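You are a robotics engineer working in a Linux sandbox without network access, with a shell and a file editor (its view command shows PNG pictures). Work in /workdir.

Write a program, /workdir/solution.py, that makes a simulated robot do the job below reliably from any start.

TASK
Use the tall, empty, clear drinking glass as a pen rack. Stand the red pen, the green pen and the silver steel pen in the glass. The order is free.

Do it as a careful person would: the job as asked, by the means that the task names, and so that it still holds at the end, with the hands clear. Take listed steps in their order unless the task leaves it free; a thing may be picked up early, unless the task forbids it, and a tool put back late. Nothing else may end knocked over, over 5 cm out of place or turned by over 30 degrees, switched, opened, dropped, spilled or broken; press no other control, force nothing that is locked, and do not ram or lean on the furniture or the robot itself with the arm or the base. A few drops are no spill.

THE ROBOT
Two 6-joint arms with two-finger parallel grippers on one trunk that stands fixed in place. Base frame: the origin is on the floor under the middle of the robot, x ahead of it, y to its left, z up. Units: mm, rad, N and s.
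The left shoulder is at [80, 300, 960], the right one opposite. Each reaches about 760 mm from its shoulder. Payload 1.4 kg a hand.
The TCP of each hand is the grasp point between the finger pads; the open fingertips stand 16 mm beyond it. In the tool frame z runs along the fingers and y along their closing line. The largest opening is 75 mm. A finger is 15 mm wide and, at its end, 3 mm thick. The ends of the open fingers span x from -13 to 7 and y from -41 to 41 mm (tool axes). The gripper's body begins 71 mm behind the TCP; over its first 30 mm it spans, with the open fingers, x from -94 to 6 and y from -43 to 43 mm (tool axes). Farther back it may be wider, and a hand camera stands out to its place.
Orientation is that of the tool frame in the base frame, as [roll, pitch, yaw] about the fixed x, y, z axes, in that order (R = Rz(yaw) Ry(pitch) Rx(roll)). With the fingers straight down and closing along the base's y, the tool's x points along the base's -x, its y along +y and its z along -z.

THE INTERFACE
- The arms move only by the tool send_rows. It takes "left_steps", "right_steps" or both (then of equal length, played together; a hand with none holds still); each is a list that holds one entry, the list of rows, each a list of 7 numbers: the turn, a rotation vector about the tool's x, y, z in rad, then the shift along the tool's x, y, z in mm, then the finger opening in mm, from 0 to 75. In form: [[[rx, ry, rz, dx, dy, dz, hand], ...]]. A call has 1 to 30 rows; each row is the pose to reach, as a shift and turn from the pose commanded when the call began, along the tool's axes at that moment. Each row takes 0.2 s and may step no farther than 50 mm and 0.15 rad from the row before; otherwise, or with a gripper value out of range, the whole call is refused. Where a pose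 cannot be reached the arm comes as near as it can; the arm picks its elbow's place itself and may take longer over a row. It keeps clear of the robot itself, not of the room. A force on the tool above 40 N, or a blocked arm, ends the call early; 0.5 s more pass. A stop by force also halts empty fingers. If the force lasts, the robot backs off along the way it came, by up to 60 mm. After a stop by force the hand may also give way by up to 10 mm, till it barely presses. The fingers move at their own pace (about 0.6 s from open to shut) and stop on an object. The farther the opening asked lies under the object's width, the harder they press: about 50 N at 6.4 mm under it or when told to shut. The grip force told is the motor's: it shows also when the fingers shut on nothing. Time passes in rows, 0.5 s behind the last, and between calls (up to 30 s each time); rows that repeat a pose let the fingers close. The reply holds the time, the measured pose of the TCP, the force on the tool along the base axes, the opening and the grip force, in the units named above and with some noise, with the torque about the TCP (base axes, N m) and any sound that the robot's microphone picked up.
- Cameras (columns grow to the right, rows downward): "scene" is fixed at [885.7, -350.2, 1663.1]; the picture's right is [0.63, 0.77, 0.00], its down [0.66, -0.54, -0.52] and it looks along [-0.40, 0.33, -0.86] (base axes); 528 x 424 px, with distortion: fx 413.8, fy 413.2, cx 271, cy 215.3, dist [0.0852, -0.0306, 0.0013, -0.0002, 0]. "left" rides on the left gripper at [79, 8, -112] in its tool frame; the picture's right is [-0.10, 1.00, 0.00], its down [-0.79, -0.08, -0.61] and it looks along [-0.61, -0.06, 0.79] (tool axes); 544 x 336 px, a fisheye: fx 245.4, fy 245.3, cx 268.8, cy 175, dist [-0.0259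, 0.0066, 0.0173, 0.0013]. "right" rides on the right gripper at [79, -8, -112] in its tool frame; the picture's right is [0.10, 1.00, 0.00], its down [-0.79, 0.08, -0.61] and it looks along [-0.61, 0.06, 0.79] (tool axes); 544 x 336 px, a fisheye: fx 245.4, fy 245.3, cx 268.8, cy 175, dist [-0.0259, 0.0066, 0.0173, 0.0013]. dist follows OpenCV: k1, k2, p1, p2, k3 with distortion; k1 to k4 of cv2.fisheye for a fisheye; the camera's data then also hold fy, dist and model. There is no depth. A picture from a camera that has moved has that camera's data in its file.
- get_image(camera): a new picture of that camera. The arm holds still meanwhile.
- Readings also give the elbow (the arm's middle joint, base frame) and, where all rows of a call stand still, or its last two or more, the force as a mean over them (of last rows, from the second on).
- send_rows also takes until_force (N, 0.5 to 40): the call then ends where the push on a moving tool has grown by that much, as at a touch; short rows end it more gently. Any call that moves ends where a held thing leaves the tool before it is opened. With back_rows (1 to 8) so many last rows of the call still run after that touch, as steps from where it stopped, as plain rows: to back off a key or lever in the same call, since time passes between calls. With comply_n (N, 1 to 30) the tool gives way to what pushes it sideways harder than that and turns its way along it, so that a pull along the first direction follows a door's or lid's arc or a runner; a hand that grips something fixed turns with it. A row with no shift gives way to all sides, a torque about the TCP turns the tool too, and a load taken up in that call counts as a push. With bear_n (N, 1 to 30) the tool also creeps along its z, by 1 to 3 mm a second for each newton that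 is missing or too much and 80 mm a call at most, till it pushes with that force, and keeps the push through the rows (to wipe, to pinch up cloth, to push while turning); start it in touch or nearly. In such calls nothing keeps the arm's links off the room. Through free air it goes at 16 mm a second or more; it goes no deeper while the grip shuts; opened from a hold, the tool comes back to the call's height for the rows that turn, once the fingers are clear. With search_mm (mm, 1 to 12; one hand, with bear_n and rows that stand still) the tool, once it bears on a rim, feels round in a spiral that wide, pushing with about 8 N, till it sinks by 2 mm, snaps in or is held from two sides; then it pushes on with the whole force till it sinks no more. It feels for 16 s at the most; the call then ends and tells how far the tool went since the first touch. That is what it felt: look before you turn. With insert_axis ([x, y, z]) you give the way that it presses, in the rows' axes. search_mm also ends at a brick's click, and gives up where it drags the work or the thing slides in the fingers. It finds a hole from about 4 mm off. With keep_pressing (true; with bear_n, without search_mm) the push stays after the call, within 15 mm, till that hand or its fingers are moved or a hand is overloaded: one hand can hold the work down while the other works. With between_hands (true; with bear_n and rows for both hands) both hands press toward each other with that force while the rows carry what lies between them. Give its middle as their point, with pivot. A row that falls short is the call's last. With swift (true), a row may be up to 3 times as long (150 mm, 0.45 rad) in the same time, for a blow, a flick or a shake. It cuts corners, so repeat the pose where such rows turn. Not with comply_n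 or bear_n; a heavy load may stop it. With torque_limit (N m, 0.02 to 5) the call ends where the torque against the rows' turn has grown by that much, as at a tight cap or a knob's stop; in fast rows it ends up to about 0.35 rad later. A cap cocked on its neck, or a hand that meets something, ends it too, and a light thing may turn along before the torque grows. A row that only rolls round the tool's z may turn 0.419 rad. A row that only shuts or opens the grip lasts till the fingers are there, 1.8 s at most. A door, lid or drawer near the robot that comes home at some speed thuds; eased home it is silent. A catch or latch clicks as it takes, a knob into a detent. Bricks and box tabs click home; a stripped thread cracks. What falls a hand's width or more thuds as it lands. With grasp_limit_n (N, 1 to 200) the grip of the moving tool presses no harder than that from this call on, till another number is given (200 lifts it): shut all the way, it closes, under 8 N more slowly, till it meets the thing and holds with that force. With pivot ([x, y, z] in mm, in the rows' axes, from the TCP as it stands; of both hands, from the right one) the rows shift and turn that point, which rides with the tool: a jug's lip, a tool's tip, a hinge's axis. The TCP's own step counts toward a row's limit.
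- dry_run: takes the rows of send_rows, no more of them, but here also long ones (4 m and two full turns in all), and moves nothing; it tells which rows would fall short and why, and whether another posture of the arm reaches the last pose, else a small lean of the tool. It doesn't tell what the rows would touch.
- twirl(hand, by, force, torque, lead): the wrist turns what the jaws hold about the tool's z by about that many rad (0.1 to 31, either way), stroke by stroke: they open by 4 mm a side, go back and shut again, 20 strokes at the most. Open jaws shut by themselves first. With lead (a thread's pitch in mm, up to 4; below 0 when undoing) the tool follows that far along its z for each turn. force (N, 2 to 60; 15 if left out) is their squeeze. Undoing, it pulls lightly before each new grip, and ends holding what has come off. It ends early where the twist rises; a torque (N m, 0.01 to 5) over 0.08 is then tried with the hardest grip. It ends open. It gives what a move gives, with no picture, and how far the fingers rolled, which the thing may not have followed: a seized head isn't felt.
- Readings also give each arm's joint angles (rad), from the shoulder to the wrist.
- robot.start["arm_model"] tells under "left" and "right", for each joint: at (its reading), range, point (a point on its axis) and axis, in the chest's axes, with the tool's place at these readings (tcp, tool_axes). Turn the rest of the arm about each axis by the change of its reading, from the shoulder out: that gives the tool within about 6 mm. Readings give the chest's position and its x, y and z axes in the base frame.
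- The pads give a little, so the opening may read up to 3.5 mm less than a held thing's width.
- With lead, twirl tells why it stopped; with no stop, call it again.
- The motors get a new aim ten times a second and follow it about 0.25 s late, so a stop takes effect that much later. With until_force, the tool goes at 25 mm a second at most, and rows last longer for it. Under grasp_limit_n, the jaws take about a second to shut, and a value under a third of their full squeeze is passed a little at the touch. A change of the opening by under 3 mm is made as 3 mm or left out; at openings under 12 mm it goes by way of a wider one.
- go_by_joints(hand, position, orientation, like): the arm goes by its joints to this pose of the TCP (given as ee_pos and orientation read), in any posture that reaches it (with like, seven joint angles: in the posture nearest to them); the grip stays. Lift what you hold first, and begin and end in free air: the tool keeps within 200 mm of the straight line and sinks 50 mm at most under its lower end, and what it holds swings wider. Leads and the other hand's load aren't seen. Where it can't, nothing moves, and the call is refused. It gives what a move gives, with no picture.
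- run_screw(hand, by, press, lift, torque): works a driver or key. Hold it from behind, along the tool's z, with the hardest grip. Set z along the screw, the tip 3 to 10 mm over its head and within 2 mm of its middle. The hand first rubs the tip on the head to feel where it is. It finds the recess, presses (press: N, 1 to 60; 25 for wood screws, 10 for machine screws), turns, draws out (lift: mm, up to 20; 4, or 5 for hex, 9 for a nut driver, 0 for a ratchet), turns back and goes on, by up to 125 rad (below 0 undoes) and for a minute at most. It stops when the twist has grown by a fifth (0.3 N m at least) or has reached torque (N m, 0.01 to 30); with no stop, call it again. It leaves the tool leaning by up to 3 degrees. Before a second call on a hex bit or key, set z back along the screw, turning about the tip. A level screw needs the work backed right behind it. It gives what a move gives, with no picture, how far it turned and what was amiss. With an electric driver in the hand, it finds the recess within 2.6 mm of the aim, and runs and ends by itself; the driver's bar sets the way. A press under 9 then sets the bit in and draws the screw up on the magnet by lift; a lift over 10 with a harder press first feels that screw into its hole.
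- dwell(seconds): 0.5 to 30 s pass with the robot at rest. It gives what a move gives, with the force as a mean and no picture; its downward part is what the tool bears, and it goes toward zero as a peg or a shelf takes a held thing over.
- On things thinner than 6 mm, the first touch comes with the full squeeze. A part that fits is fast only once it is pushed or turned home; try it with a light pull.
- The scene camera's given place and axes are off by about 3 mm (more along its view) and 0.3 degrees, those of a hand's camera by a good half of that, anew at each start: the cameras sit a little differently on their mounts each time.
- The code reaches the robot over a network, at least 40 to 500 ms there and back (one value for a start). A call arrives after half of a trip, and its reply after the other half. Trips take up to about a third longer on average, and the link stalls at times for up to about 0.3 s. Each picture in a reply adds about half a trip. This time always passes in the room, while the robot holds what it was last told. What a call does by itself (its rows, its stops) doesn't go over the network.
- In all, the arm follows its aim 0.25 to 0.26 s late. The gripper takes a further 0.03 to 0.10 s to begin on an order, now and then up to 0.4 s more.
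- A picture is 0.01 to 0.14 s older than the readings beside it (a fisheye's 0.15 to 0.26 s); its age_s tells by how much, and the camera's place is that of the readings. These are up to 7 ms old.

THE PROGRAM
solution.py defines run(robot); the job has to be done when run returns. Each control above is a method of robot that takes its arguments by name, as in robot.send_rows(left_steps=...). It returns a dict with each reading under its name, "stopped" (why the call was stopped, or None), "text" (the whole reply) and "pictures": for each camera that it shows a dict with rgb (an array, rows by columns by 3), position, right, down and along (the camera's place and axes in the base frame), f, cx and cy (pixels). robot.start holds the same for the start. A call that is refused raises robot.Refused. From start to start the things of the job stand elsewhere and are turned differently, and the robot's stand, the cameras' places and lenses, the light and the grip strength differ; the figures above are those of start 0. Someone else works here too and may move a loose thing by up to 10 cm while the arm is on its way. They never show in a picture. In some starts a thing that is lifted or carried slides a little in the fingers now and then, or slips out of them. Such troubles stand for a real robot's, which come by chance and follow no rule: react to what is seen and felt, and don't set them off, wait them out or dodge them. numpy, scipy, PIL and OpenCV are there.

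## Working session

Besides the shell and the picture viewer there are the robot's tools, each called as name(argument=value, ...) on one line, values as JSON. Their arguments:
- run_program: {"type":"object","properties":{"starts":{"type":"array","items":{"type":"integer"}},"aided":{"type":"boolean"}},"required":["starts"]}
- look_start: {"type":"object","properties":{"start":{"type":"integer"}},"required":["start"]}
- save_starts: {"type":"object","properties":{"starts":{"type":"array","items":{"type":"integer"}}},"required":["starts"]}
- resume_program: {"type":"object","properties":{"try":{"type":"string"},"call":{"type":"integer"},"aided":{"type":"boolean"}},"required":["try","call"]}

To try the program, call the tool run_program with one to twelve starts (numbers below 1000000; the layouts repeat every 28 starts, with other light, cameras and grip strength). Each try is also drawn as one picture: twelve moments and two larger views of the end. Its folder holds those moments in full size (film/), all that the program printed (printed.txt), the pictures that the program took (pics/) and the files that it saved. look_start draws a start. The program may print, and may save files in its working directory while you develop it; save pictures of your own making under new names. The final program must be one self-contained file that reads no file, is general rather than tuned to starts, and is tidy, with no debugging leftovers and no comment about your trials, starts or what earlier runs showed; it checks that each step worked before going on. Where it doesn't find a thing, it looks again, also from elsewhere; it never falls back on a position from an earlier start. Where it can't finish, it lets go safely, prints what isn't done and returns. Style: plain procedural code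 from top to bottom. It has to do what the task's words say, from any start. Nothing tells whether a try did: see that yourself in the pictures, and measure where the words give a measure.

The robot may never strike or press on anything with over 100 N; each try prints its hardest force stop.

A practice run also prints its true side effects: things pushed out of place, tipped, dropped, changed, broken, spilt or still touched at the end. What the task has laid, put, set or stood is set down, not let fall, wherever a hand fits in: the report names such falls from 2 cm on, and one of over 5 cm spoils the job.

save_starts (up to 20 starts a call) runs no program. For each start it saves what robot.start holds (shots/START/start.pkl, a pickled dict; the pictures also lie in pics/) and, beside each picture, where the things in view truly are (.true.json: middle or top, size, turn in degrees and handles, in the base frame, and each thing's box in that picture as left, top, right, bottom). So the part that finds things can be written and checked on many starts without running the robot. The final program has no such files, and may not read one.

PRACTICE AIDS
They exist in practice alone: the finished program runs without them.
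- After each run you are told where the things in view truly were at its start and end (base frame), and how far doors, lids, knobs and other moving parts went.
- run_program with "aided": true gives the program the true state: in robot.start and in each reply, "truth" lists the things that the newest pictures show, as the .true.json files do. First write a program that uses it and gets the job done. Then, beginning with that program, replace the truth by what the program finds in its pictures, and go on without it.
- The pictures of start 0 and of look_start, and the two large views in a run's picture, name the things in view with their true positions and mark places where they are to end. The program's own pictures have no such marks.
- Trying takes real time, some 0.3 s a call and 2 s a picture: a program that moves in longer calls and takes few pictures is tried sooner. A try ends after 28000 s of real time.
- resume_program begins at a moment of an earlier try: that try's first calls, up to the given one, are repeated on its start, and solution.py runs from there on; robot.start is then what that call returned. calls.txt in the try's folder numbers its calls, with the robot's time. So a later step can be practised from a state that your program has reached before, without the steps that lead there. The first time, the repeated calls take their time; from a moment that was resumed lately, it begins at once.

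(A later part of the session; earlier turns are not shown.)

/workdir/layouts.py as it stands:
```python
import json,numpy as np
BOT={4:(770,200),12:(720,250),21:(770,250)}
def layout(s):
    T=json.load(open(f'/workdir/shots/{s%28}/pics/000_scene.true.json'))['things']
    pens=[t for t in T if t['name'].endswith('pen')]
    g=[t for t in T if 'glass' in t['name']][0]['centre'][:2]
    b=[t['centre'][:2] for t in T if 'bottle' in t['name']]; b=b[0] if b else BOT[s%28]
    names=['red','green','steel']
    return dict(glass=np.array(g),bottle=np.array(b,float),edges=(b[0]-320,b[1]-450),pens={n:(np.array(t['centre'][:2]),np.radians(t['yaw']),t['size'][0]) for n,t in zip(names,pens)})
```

View /workdir/tmp/m1.png

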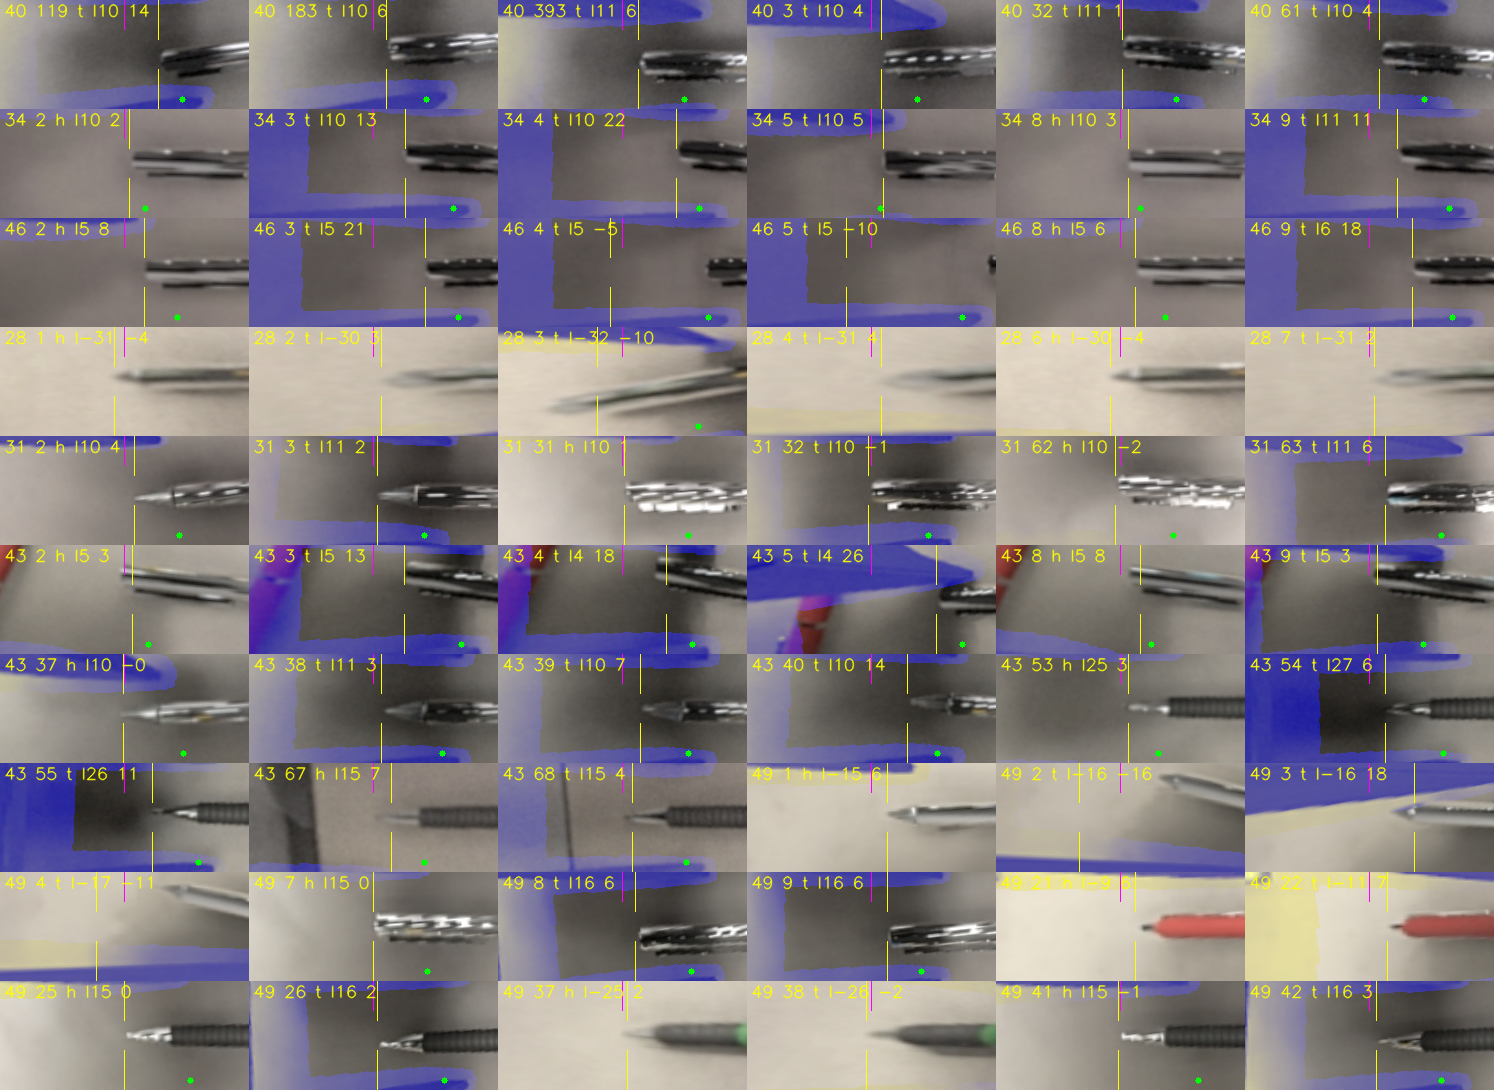

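```bash
cd /workdir && ls && wc -l src/* && cat build.sh lib.py && cat src/a_head* src/b_geom* src/x_dev*
```

```text
__pycache__
build.sh
cam.py
exp1.py
exp_base.py
kin.py
kin_core.py
layouts.py
lib.py
montage.py
old
pics
plan0.py
runs
shots
show.py
show_truth.py
showlog.py
solution.py
src
start0
tmp
   58 src/a_head.py
  132 src/b_geom.py
  313 src/c_vision.py
  200 src/d_plan.py
  119 src/e_move.py
  367 src/f_job.py
  127 src/t_aided1.py
   39 src/t_collect.py
   35 src/t_sysid.py
   19 src/x_dev.py
 1409 total
#!/bin/bash
cd /workdir
cat src/a_head.py src/b_geom.py src/x_dev.py src/c_vision.py <(printf '\n\n') src/d_plan.py <(printf '\n\n') src/e_move.py src/f_job.py > solution.py
if [ "$1" = final ]; then python - <<'PY'
import re
s=''.join(l for l in open('solution.py') if '# DEV' not in l)
open('solution.py','w').write(re.sub(r'\n{4,}','\n\n\n',s).replace('\n\n# ------','\n\n\n# ------').replace('\n\n\n\n','\n\n\n'))
PY
fi
python -m py_compile solution.py && wc solution.py
import pickle,time,sys,json,glob,os,re
exec(''.join(open('/workdir/src/'+f).read() for f in ['a_head.py','b_geom.py','x_dev.py','c_vision.py','d_plan.py','e_move.py','f_job.py']))
from layouts import layout
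from montage import montage
from cam import big,draw
"""Stand the red, the green and the steel pen in the drinking glass.

A pen is pinched near one end, swung upright, led into the glass under the eyes of the scene camera
and of the other hand, lowered to the glass's floor and let go. A pen that lies out of reach of that
grasp is first laid down nearer to the robot. Units are mm and rad, in the base frame unless noted.
"""
import cv2
import numpy as np
from scipy.spatial.transform import Rotation

DEG = np.pi / 180
UP = np.array([0.0, 0.0, 1.0])

# The things on the table. The short pen comes first, while the rim is still free for the fingers.
TABLE = 780.0
PEN_LENGTH = {"steel": 124.0, "red": 142.0, "green": 142.0}
PEN_RADIUS = 5.0
RIM, RIM_RADIUS = TABLE + 115, 38.0
FLOOR, FOOT_RADIUS = TABLE + 9, 31.0
CAP, CAP_RADIUS, BOTTLE_RADIUS = TABLE + 216, 16.0, 33.0
NOWHERE = np.array([3000.0, 3000.0])

# Where to search, and the least scores that count as a find.
WORK_CENTRE, WORK_REACH = np.array([590.0, 30.0]), np.array([280.0, 440.0])
LOOKOUTS = [("left", 270, 140, -0.2), ("right", 270, -140, 0.2), ("right", 400, -370, 0.6), ("left", 400, 350, -0.6)]
PEN_MATCH, UPRIGHT_MATCH, GLASS_MATCH, BOTTLE_MATCH = 0.34, 0.28, 0.38, 0.08

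# The arms. Their joints are swing, shoulder, elbow, wrist pitch, wrist yaw and roll.
SIDE = {"left": 1.0, "right": -1.0}
OTHER = {"left": "right", "right": "left"}
BASE = {"left": np.array([60.0, 300.0, 960.0]), "right": np.array([60.0, -300.0, 960.0])}
SHOULDER, UPPER_ARM, FOREARM, FOREARM_BEND, WRIST_LINK = 20.0, 264.0, 252.2, 0.2402, 74.0
WRIST_TO_TCP = np.array([44.0, 0.0, 166.3])
JOINT_LOW = np.array([-1.6, -1.4, 0.24, -1.536, -1.536, -2.059])
JOINT_HIGH = np.array([1.6, 2.059, 3.0, 1.536, 1.536, 2.059])
SIDEWAYS_LIMIT = 590.0

# The hand, in tool axes: its camera, balls (x, y, z, r) that cover it, and corners of its parts.
HAND_CAMERA = np.array([79.0, 0.0, -112.0])
HAND_BALLS = np.array(
    [(x, side * y, z, r) for side in (-1, 1) for x, y, z, r in
     [(-8, 18, -20, 14), (-32, 18, -38, 15), (-3, 30, -55, 10), (-45, 30, -58, 12),
      (-84, 30, -62, 10), (-4, 33, -88, 12), (-84, 33, -88, 12)]]
    + [(-44, 0, -120, 33), (-44, 0, -166, 36), (40, 0, -120, 10), (87, 0, -122, 24)], float)
FINGER = np.array([(7, 0, 16), (7, 3, 16), (-13, 0, 16), (6, 20, -37), (6, 25, -64), (6, 0, -64),
                   (-94, 0, -58), (-94, 25, -58)], float)
FINGER_UNDERSIDE = np.array([(7, side * y, z) for side in (-1, 1) for z in range(-60, 17, 4)
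                             for y in (5, 18 - 0.3 * z)])
PALM = np.array([(x, y, z) for x in (-94, 6) for y in (-60, 0, 60) for z in (-58, -150)], float)
WIDE, OPEN, AJAR, SHUT = 75.0, 40.0, 21.0, 0.0
PINCHED = (4.0, 14.5)
END_GRIP = {"steel": 21.0, "red": 26.0, "green": 26.0}


class Setback(Exception):
    """A step did not work, and the job has to be looked at afresh."""


# ---------------------------------------------------------------- geometry

def turn(axis, angle):
    """Rotation matrices about the x, y or z axis (0, 1, 2)."""
    angle = np.asarray(angle, float)
    i, j = (axis + 1) % 3, (axis + 2) % 3
    rot = np.zeros(angle.shape + (3, 3))
    rot[..., axis, axis] = 1
    rot[..., i, i] = rot[..., j, j] = np.cos(angle)
    rot[..., j, i] = np.sin(angle)
    rot[..., i, j] = -np.sin(angle)
    return rot


def heading(yaw):
    return np.stack([np.cos(yaw), np.sin(yaw)], -1)


def at_height(xy, z):
    xy = np.asarray(xy, float)
    return np.concatenate([xy, np.broadcast_to(z, xy.shape[:-1])[..., None]], -1)


def norm(v):
    return np.linalg.norm(v, axis=-1)


def unit(v):
    return v / (norm(v)[..., None] + 1e-9)


def combinations(*values):
    return [g.ravel() for g in np.meshgrid(*values, indexing="ij")]


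def gap_to_segment(points, a, b):
    share = np.clip((points - a) @ (b - a) / ((b - a) @ (b - a)), 0, 1)
    return norm(points - a - share[..., None] * (b - a))


def circle(xy, radius, z):
    return at_height(xy + radius * heading(np.arange(0, 360, 15) * DEG), z)


def pose_in(read, hand):
    return np.array(read[hand + "_ee_pos"]), Rotation.from_euler("xyz", read[hand + "_orientation"]).as_matrix()


def forward(hand, q):
    """The tool's pose at these joint angles, and points on the links behind it."""
    swing, shoulder, elbow, pitch, yaw, roll = np.moveaxis(q, -1, 0)
    plane = turn(2, swing)
    elbow_at = BASE[hand] + SHOULDER * plane[..., 0] + UPPER_ARM * (plane @ turn(1, shoulder))[..., 2]
    pitch_at = elbow_at + FOREARM * (plane @ turn(1, shoulder + elbow - FOREARM_BEND))[..., 2]
    link = plane @ turn(1, shoulder + elbow + pitch)
    wrist = pitch_at + WRIST_LINK * link[..., 2]
    rot = link @ turn(0, yaw) @ turn(2, roll)
    links = [wrist - 62 * link[..., 0]] + [pitch_at + s * (elbow_at - pitch_at) for s in (0, 0.3, 0.6, 1)]
    return wrist + rot @ WRIST_TO_TCP, rot, np.stack(links, -2)


def inverse(hand, pos, rot):
    """Joint angles for a tool pose, and about how many mm it lies inside the arm's reach."""
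    wrist = pos - rot @ WRIST_TO_TCP - BASE[hand]
    swing = np.arctan2(wrist[..., 1], wrist[..., 0])
    local = turn(2, -swing) @ rot
    slope = np.arctan2(local[..., 0, 2], local[..., 2, 2]) % (2 * np.pi)
    yaw = -np.arcsin(np.clip(local[..., 1, 2], -1, 1))
    roll = np.arctan2(local[..., 1, 0], local[..., 1, 1])
    out = norm(wrist[..., :2]) - SHOULDER - WRIST_LINK * np.sin(slope)
    up = wrist[..., 2] - WRIST_LINK * np.cos(slope)
    span = np.hypot(out, up)
    bend = np.arccos(np.clip((span**2 - UPPER_ARM**2 - FOREARM**2) / (2 * UPPER_ARM * FOREARM), -1, 1))
    shoulder = np.arctan2(out, up) - np.arctan2(FOREARM * np.sin(bend), UPPER_ARM + FOREARM * np.cos(bend))
    elbow = bend + FOREARM_BEND
    q = np.stack([swing, shoulder, elbow, slope - shoulder - elbow, yaw, roll], -1)
    joint_room = 150 * np.minimum(q - JOINT_LOW, JOINT_HIGH - q).min(-1)
    return q, np.minimum(joint_room, UPPER_ARM + FOREARM - span)


def arm_balls(hand, q, extra=np.zeros((0, 4))):
    """Centres and radii of balls that cover the arm, with extra ones given in tool axes."""
    pos, rot, links = forward(hand, q)
    balls = np.vstack([HAND_BALLS, extra])
    centres = pos[..., None, :] + balls[:, :3] @ np.swapaxes(rot, -1, -2)
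    return np.concatenate([centres, links], -2), np.r_[balls[:, 3], 42, 48, 38, 38, 48]


def clearance(centres, radii, posts):
    """Least gap from the balls to the table, the room's sides and upright posts (xy, radius, top)."""
    gap = np.minimum(centres[..., 2] - TABLE, SIDEWAYS_LIMIT - abs(centres[..., 1]))
    for xy, radius, top in posts:
        beside, above = norm(centres[..., :2] - xy) - radius, centres[..., 2] - top
        outside = np.hypot(np.maximum(beside, 0), np.maximum(above, 0))
        gap = np.minimum(gap, outside + np.minimum(np.maximum(beside, above), 0))
    return (gap - radii).min(-1)



def gap_between(centres, radii, other_centres, other_radii):
    """Least gap from each set of balls to one other set."""
    return ((norm(centres[..., None, :] - other_centres) - other_radii).min(-1) - radii).min(-1)


def posts_of(world, with_glass=True):
    """The bottle and the glass, with the pens that stick out of it, as upright posts."""
    posts = [(world["bottle"], BOTTLE_RADIUS, CAP - 40), (world["bottle"], CAP_RADIUS + 3, CAP)]
    if with_glass:
        posts.append((world["glass"], RIM_RADIUS + 5, RIM + 30) if world["standing"] else (world["glass"], RIM_RADIUS + 2, RIM))
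    return posts


def pen_ends(name, pen):
    half = heading(pen["yaw"]) * PEN_LENGTH[name] / 2
    return pen["xy"] - half, pen["xy"] + half


def on_held_pen(lean, distance):
    """A point so far along a pinched pen, in tool axes. The fingertips took it leaning, in touch with the table."""
    depth = 16 - (PEN_RADIUS - 9 * abs(np.sin(lean))) / np.cos(lean)
    return np.stack(np.broadcast_arrays(distance * np.cos(lean), 0.0, depth + distance * np.sin(lean)), -1)


def held_balls(grasp):
    """Balls over the fingertips and over the pen that they hold, in tool axes."""
    tips = np.array([(0, -15, 8, 9), (0, 15, 8, 9)], float)
    if grasp is None:
        return tips
    points = on_held_pen(grasp["lean"], grasp["ahead"] - np.linspace(0, PEN_LENGTH[grasp["name"]], 10))
    return np.vstack([tips, np.c_[points, np.full(len(points), PEN_RADIUS)]])


import pickle, time, traceback  # DEV
LOG = []  # DEV
TAG = ['']  # DEV
np.set_printoptions(suppress=True, precision=2, linewidth=200)  # DEV
def trace(rig, hand, *what):  # DEV
    r = rig['read']  # DEV
    print('      ', hand[0], 't', r['clock'], *what, 'at', r[hand + '_ee_pos'], 'F', r[hand + '_force'], 'open', r[hand + '_opening'], r[hand + '_gripper_force'], r['stopped'] or '', [l for l in r['text'].split('\n') if 'sound' in l.lower()] or '')  # DEV
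def keep(rig, camera, reply):  # DEV
    LOG.append({'tag': TAG[0], 'camera': camera, 'cam': reply['pictures'][camera], 'truth': reply.get('truth'), 'read': {k: v for k, v in rig['read'].items() if k not in ('pictures', 'text', 'truth')}, 'held': {h: g and dict(g) for h, g in rig['held'].items()}, 'world': pickle.loads(pickle.dumps({k: v for k, v in WORLD[0].items()}))})  # DEV
    T = [(t['name'][:5], [int(v) for v in t['centre']], int(t['yaw']), t['tilt']) for t in reply.get('truth') or [] if t['name'].endswith('pen') or 'glass' in t['name']]  # DEV
    print('   pic', len(LOG) - 1, camera, *T)  # DEV
def tag(t):  # DEV
    TAG[0] = t  # DEV
    print('--', t)  # DEV
def note(*a):  # DEV
    print('  ', *[{k: (round(float(x), 2) if isinstance(x, (float, np.floating)) else x) for k, x in v.items()} if isinstance(v, dict) else round(float(v), 2) if isinstance(v, (float, np.floating)) else v for v in a])  # DEV
WORLD = [None]  # DEV
def dump():  # DEV
    pickle.dump(LOG, open('log.pkl', 'wb'))  # DEV
```

```bash
cd /workdir && cat src/c_vision*
```

```text
# ---------------------------------------------------------------- pictures

def camera_axes(cam):
    return np.array([cam["right"], cam["down"], cam["along"]], float)


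def project(cam, points):
    """Pixel positions of points in the base frame."""
    x, y, z = np.moveaxis((points - cam["position"]) @ camera_axes(cam).T, -1, 0)
    k = cam["dist"]
    if cam["model"] == "fisheye":
        off_axis = np.hypot(x, y) + 1e-9
        angle = np.arctan2(off_axis, z)
        scale = angle * np.polyval([k[3], k[2], k[1], k[0], 1], angle**2) / off_axis
        u, v = x * scale, y * scale
    else:
        x, y = x / np.maximum(z, 1), y / np.maximum(z, 1)
        r2 = np.minimum(x * x + y * y, 1.2)
        scale = np.polyval([k[4], k[1], k[0], 1], r2)
        u = x * scale + 2 * k[2] * x * y + k[3] * (r2 + 2 * x * x)
        v = y * scale + 2 * k[3] * x * y + k[2] * (r2 + 2 * y * y)
    return np.clip(np.stack([cam["cx"] + cam["f"] * u, cam["cy"] + cam["fy"] * v], -1), -2000, 2000)


def turned_camera(cam, rotation_vector):
    right, down, along = Rotation.from_rotvec(rotation_vector).apply(camera_axes(cam))
    return {**cam, "right": right, "down": down, "along": along}


def shifted_camera(cam, shift):
    return {**cam, "position": cam["position"] + shift}


def blot(cam, mask, points, grow=0):
    """Clear the mask over the outline of these points."""
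    outline = cv2.convexHull(project(cam, points).round().astype(np.int32))
    cv2.fillConvexPoly(mask, outline, 0)
    cv2.polylines(mask, [outline], True, 0, 2 * grow + 1)


def masked(cam, posts=(), pens=()):
    """The picture with upright posts and lying pens masked out."""
    clear = cam["clear"].copy()
    for xy, radius, top in posts:
        if xy is not NOWHERE:
            blot(cam, clear, np.vstack([circle(xy, radius + 2, TABLE), circle(xy, radius + 2, top)]))
    for name, pen in pens:
        blot(cam, clear, np.vstack([circle(end, 10, TABLE + PEN_RADIUS) for end in pen_ends(name, pen)]))
    return {**cam, "clear": clear}


def table_only(cam, corner):
    """The picture with what lies beyond the table's edges masked out."""
    outline = corner + 2 + np.array([(0, 0), (600, 0), (600, 900), (0, 900), (0, 0)])
    border = at_height(np.vstack([np.linspace(a, b, 30) for a, b in zip(outline, outline[1:])]), TABLE)
    top = cv2.fillPoly(np.zeros_like(cam["clear"]), [project(cam, border).round().astype(np.int32)], 1)
    return {**cam, "clear": cam["clear"] * top}


def log_colours(rgb):
    return np.log(rgb.astype(np.float32) + 12)


def prepare(cam, camera, read):
    """Add to a picture its log colours and a mask of where the robot does not hide the room."""
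    rows, columns = np.indices(cam["rgb"].shape[:2])
    clear = np.ones(rows.shape, np.uint8)
    if cam["model"] == "fisheye":
        clear[np.hypot(columns - cam["cx"], rows - cam["cy"]) > 1.05 * cam["f"]] = 0
    for hand in SIDE:
        pos, rot = pose_in(read, hand)
        parts = [pos + (FINGER + [0, read[hand + "_opening"] / 2, 0]) * [1, side, 1] @ rot.T for side in (-1, 1)]
        parts.append(pos + PALM @ rot.T)
        if hand != camera:
            balls = zip(*arm_balls(hand, inverse(hand, pos, rot)[0], held_balls(None)))
            parts += [centre + circle(0, radius + 6, 0) @ camera_axes(cam) for centre, radius in balls]
        for part in parts:
            if hand == camera or ((part - cam["position"]) @ cam["along"]).min() > 20:
                blot(cam, clear, part, grow=4)
    return {**cam, "colours": cv2.GaussianBlur(log_colours(cam["rgb"]), (0, 0), 0.6), "clear": clear}


def changes(cam, before):
    """A picture that is plain grey but for what has changed since an earlier one from the same place."""
    ratio = np.exp(cam["colours"] - before["colours"])
    return {**cam, "rgb": np.clip(110 * ratio - 12, 0, 255).astype(np.uint8), "clear": cam["clear"] * before["clear"]}


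def sample(cam, picture, points):
    """A picture's values at a grid of points in the base frame."""
    pixels = project(cam, points).astype(np.float32)
    return cv2.remap(picture, pixels[..., 0], pixels[..., 1], cv2.INTER_LINEAR)


def plane_grid(centre, along, across, reach, step):
    """Points on a plane, with columns along one direction and rows across it."""
    a, b = (np.arange(-(r // step), r // step + 1) * step for r in np.broadcast_to(reach, 2))
    return centre + a[None, :, None] * along + b[:, None, None] * across


def level_grid(xy, z, reach, step, yaw=0.0):
    return plane_grid(at_height(xy, z), *turn(2, yaw).T[:2], reach, step)


def facing_axes(cam, point, direction):
    """Two axes square to the line of sight to a point, the first as near to the direction as can be."""
    sight = unit(point - cam["position"])
    across = unit(np.cross(sight, direction))
    return np.cross(across, sight), across


def shifted(picture, columns, rows):
    """The picture's values so many columns and rows farther on."""
    move = np.float32([[1, 0, -columns], [0, 1, -rows]])
    return cv2.warpAffine(picture, move, picture.shape[1::-1], borderMode=cv2.BORDER_REPLICATE)


def peak(scores, places):
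    best = np.unravel_index(np.argmax(scores), scores.shape)
    return places[best], float(scores[best])


# ---------------------------------------------------------------- finding the table, the bottle and the glass

def find_edge(cam, centre, yaw, reach):
    """A point on the table's edge: the last long straight line on the way toward yaw. NaN if there is none."""
    grid = level_grid(centre, TABLE, reach, 2.0, yaw)
    grey = sample(cam, cam["colours"], grid).mean(-1)
    clear = cv2.erode(sample(cam, cam["clear"], grid), np.ones((5, 5), np.uint8)) > 0
    slope = np.ma.array(abs(shifted(grey, 1, 0) - shifted(grey, -1, 0)), mask=~clear)
    strength = np.where(clear.sum(0) > 50, np.ma.median(slope, 0).filled(0), 0)
    lines = np.flatnonzero((strength > max(0.05, 0.3 * strength.max())) & (strength > np.roll(strength, 1)))
    return grid[0, lines[-1]] if len(lines) else np.full(3, np.nan)


def find_corner(cam):
    """The x of the table's near edge and the y of its right edge, each NaN if it is not seen."""
    near = find_edge(cam, WORK_CENTRE + [-160, 60], 0.0, (130, 270))
    right = find_edge(cam, WORK_CENTRE + [50, -300], np.pi / 2, (150, 190))
    return np.array([near[0], right[1]])


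def outline_scores(cam, feet):
    """How well the picture's lines follow the rim, the foot and the two sides of a glass standing at each point."""
    rows, columns = np.gradient(cam["colours"].mean(-1))
    power, cosine, sine = (cv2.GaussianBlur(v, (0, 0), 0.9) for v in
                           (columns**2 + rows**2, rows**2 - columns**2, -2 * rows * columns))
    noise = 2 * np.median(power[cam["clear"] > 0]) + 2e-5
    lines = np.stack([cosine, sine], -1) * (cam["clear"] / (power + noise))[..., None]

    toward = cam["position"] - feet
    facing = np.arctan2(toward[:, 1], toward[:, 0])[:, None]
    height, flare = RIM - TABLE, RIM_RADIUS - FOOT_RADIUS
    graze = np.arccos(np.minimum((FOOT_RADIUS + flare / height * toward[:, 2]) / norm(toward[:, :2]), 1))[:, None]
    around, upward = np.linspace(-np.pi, np.pi, 40), np.linspace(0.1, 0.85, 10)
    curves = [at_height((RIM_RADIUS - 1) * heading(facing + around), height),
              at_height(FOOT_RADIUS * heading(facing + around[12:28]), 2)]
    curves += [at_height((FOOT_RADIUS + flare * upward)[:, None] * heading(facing + side * graze), height * upward)
               for side in (-1, 1)]
    scores = []
    for curve in curves:
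        points = feet[:, None] + curve
        course = np.gradient(project(cam, points), axis=1)
        doubled = heading(2 * np.arctan2(course[..., 1], course[..., 0]))
        scores.append((sample(cam, lines, points) * doubled).sum(-1).mean(1))
    return np.array(scores)


def find_bottle(cam):
    """The bottle's place, from its round yellow cap and its upright sides, and how well that matched."""
    grid = level_grid(WORK_CENTRE + [100, 0], CAP - 8, (250, WORK_REACH[1]), 2.0)
    colours = sample(cam, cam["colours"], grid) - np.median(cam["colours"][cam["clear"] > 0], 0)
    yellow = np.clip((colours[..., :2].min(-1) - colours[..., 2] - 0.1) / 0.2, 0, 1) * sample(cam, cam["clear"], grid)
    radius = norm(np.indices((35, 35)).T - 17) * 2.0
    disc, surround = radius < CAP_RADIUS + 2, abs(radius - CAP_RADIUS - 14) < 4
    cap = cv2.filter2D(yellow, -1, disc / disc.sum() - 0.6 * surround / surround.sum()).ravel()
    likely = np.argsort(-cap)[:1500]
    places = grid.reshape(-1, 3)[likely, :2]
    sides = outline_scores(cam, at_height(places, TABLE))[2:].mean(0)
    return peak(cap[likely] * (0.5 + 0.5 * sides), places)


def find_glass(cam, xy, reach, bottle):
    """The glass's place within reach of xy, from the bright ring of its rim and its outline, and how well that matched."""
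    step = 1.5
    grid = level_grid(xy, RIM, np.add(reach, RIM_RADIUS + 8), step)
    grey = sample(cam, cam["colours"], grid).mean(-1)
    clear = cv2.erode(sample(cam, cam["clear"], grid), np.ones((7, 7), np.uint8))
    ring = np.zeros_like(grey)
    for way in heading(np.arange(24) * np.pi / 24) / step:
        inner, outer = shifted(grey, *way * -4), shifted(grey, *way * 4)
        ridge = np.tanh((grey - (inner + outer) / 2 - 0.3 * abs(inner - outer)) / 0.04) * clear
        for side in (-1, 1):
            ring += shifted(np.maximum(ridge, -0.3), *way * side * (RIM_RADIUS - 1)) / 48
    allowed = (abs(grid[..., :2] - xy) <= reach).all(-1) & (norm(grid[..., :2] - bottle) > 58)
    likely = np.argsort(-ring[allowed])[:8000]
    places = grid[allowed][likely, :2]
    return peak(0.3 * ring[allowed][likely] + [0.4, 0.1, 0.1, 0.1] @ outline_scores(cam, at_height(places, TABLE)), places)


def aimed_at_glass(cam, world):
    """A hand's camera, turned so that it shows the glass where that is known to be; None if it does not show it."""
    rim = at_height(world["glass"], RIM)
    offsets = plane_grid(0, *facing_axes(cam, rim, UP), 0.13 * norm(rim - cam["position"]), 1.5).reshape(-1, 3)
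    view = masked(cam, posts_of(world, with_glass=False)[1:])
    scores = [0.55, 0.15, 0.15, 0.15] @ outline_scores(view, at_height(world["glass"], TABLE) + offsets)
    offset, score = peak(scores, offsets)
    note('aimed', offset.round(), round(score, 2), round(scores[norm(offsets - offset) > 20].max(), 2))  # DEV
    error = np.cross(unit(rim + offset - cam["position"]), unit(rim - cam["position"]))
    return turned_camera(cam, error) if score > GLASS_MATCH else None


# ---------------------------------------------------------------- finding pens

def pen_evidence(cam, grid, step):
    """Where something stands out from the colour around it: at all, as red, as green, and as neither."""
    picture = sample(cam, cam["rgb"], grid)
    clear = cv2.erode(sample(cam, cam["clear"], grid), np.ones((3, 3), np.uint8))[..., None]
    # Masked places are chequered black and white, so that they cancel in the median.
    chequer = (255 * (np.indices(clear.shape).sum(0) % 2)).astype(np.uint8)
    background = cv2.medianBlur(np.where(clear, picture, chequer), int(54 / step) | 1)
    change = (log_colours(picture) - log_colours(background)) * clear
    red, green, blue = np.moveaxis(change, -1, 0)
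    evidence = {"any": np.tanh(cv2.blur(abs(change).mean(-1), (3, 3)) / 0.12)**2,
                "red": np.clip((red - np.maximum(green, blue) - 0.12) / 0.25, 0, 1),
                "green": np.clip((green - np.maximum(red, blue) - 0.04) / 0.15, 0, 1)}
    evidence["steel"] = evidence["any"] * (1 - 2 * evidence["red"] - 2 * evidence["green"])
    return {kind: (value - 0.25) * clear[..., 0] for kind, value in evidence.items()}


def pen_pattern(name):
    """A pen with its point forward, as strips: evidence, weight, from and to along it, from and to beside it."""
    half = PEN_LENGTH[name] / 2
    alone = [(-0.5, -half, half, 17, 25), (-0.2, half + 2, half + 22, -5, 5), (-0.2, -half - 22, -half - 2, -5, 5)]
    if name == "steel":
        return [("any", *strip) for strip in alone] + [(name, 0.9, -half, half - 3, -5, 5)]
    return [("any", 0.3 * weight, *extent) for weight, *extent in alone] + [
        ("any", 0.28, -half, half - 3, -4, 4), (name, 0.58, -62, 20, -4, 4), (name, -0.12, -90, -62, -4, 4),
        (name, -0.12, 20, 54, -4, 4), (name, -0.3, -62, 20, 10, 20)]


def match_pen(cam, name, grid, step, angles, bias, foreshortening=1.0):
    """The point of a grid and the angle from its rows at which a pen fits best, and the score."""
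    evidence = pen_evidence(cam, grid, step)
    offsets = plane_grid(0, *np.eye(2), 96, step)
    best = (grid[0, 0], 0.0, -np.inf)
    for angle in angles:
        along, beside = offsets @ heading(angle), abs(offsets @ heading(angle + np.pi / 2))
        kernels = {"any": 0, name: 0}
        for kind, weight, start, end, inner, outer in pen_pattern(name):
            depth = np.minimum(np.minimum(along - start * foreshortening, end * foreshortening - along),
                               np.minimum(beside - inner, outer - beside))
            strip = np.clip(depth / step + 0.5, 0, 1)
            kernels[kind] += weight * strip / strip.sum()
        scores = bias + sum(cv2.filter2D(evidence[kind], -1, kernel, borderType=cv2.BORDER_CONSTANT)
                            for kind, kernel in kernels.items())
        point, score = peak(scores, grid)
        if score > best[2]:
            best = (point, angle, score)
    return best


def find_lying_pen(cam, name, xy, reach, yaws, bias=lambda xy: 0.0):
    """The best match for a pen on the table within reach of xy, as its middle, yaw and score."""
    for step in (2.5, 1.0):
        grid = level_grid(xy, TABLE + PEN_RADIUS, np.add(reach, 96), step)
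        inside = (abs(grid[..., :2] - xy) <= reach).all(-1)
        point, yaw, score = match_pen(cam, name, grid, step, yaws, np.where(inside, bias(grid[..., :2]), -9))
        xy, reach, yaws = point[:2], 10, yaw + np.arange(-4, 5) * DEG
    return {"xy": xy, "yaw": yaw, "score": score}


def find_pen_end(cam, end, yaw):
    """How far toward yaw from this point a pen begins. Its sharp edges tell it from the hand's soft shadow."""
    grid = level_grid(end, TABLE + PEN_RADIUS, (44, 8), 0.8, yaw)
    clear = sample(cam, cam["clear"], grid)
    across = abs(np.diff(cv2.blur(sample(cam, cam["colours"], grid), (3, 1)), axis=0)).mean(-1) * clear[1:] * clear[:-1]
    sharpness = np.sort(across, 0)[-4:].mean(0)
    seen = clear.mean(0) > 0.6
    body, ground = np.percentile(sharpness[seen], [75, 10]) if seen.any() else (1, 0)
    on_pen = np.clip((sharpness - ground) / (0.5 * (body - ground) + 1e-6), 0, 1) - 0.5
    return (grid[0, np.argmin(np.cumsum(on_pen * seen - 1e-3 * ~seen * (np.arange(len(seen)) < 55))), :2] - end) @ heading(yaw)


def search_table(cam, world, name, corner):
    """A pen's best match on the near part of the table, clear of the things that lie behind the bottle."""
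    def bias(xy):
        inside = (xy > corner - 15).all(-1) & (xy[..., 0] < corner[0] + 420) & (xy < world["bottle"] - [45, 70]).any(-1)
        return np.where(inside, 0, -9) - 0.15 * sum(norm(xy - place) < 30 for place in world["doubts"][name])

    if name == "steel":
        cam = masked(table_only(cam, corner), pens=world["lying"].items())
    if name == "steel" or name in world["standing"]:
        cam = masked(cam, posts_of(world))
    return find_lying_pen(cam, name, WORK_CENTRE, WORK_REACH, np.arange(0, 360, 6) * DEG, bias)


def find_upright_pen(cam, name, tip, down, flip, reach=45, sway=24 * DEG):
    """How this camera sees a pen that is expected with its lower end at tip; flip is pi if its point is up.

    Gives two axes square to the line of sight, the lower end's offset, the pen's turn toward the second axis
    and the score.
    """
    step, half = 1.25, PEN_LENGTH[name] / 2
    middle = tip - half * down
    along, across = facing_axes(cam, middle, down)
    grid = plane_grid(middle, along, across, reach + 96, step)
    bias = np.where(norm(grid - middle) < reach, -0.06 * (norm(grid - middle) / reach)**2, -9)
    angles = flip + np.linspace(-sway, sway, 33)
    point, angle, score = match_pen(cam, name, grid, step, angles, bias, along @ down)
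    swing = np.sin(angle - flip) * (along @ down)
    return {"along": along, "across": across, "offset": point - middle + half * swing * across, "swing": swing,
            "score": score}
```

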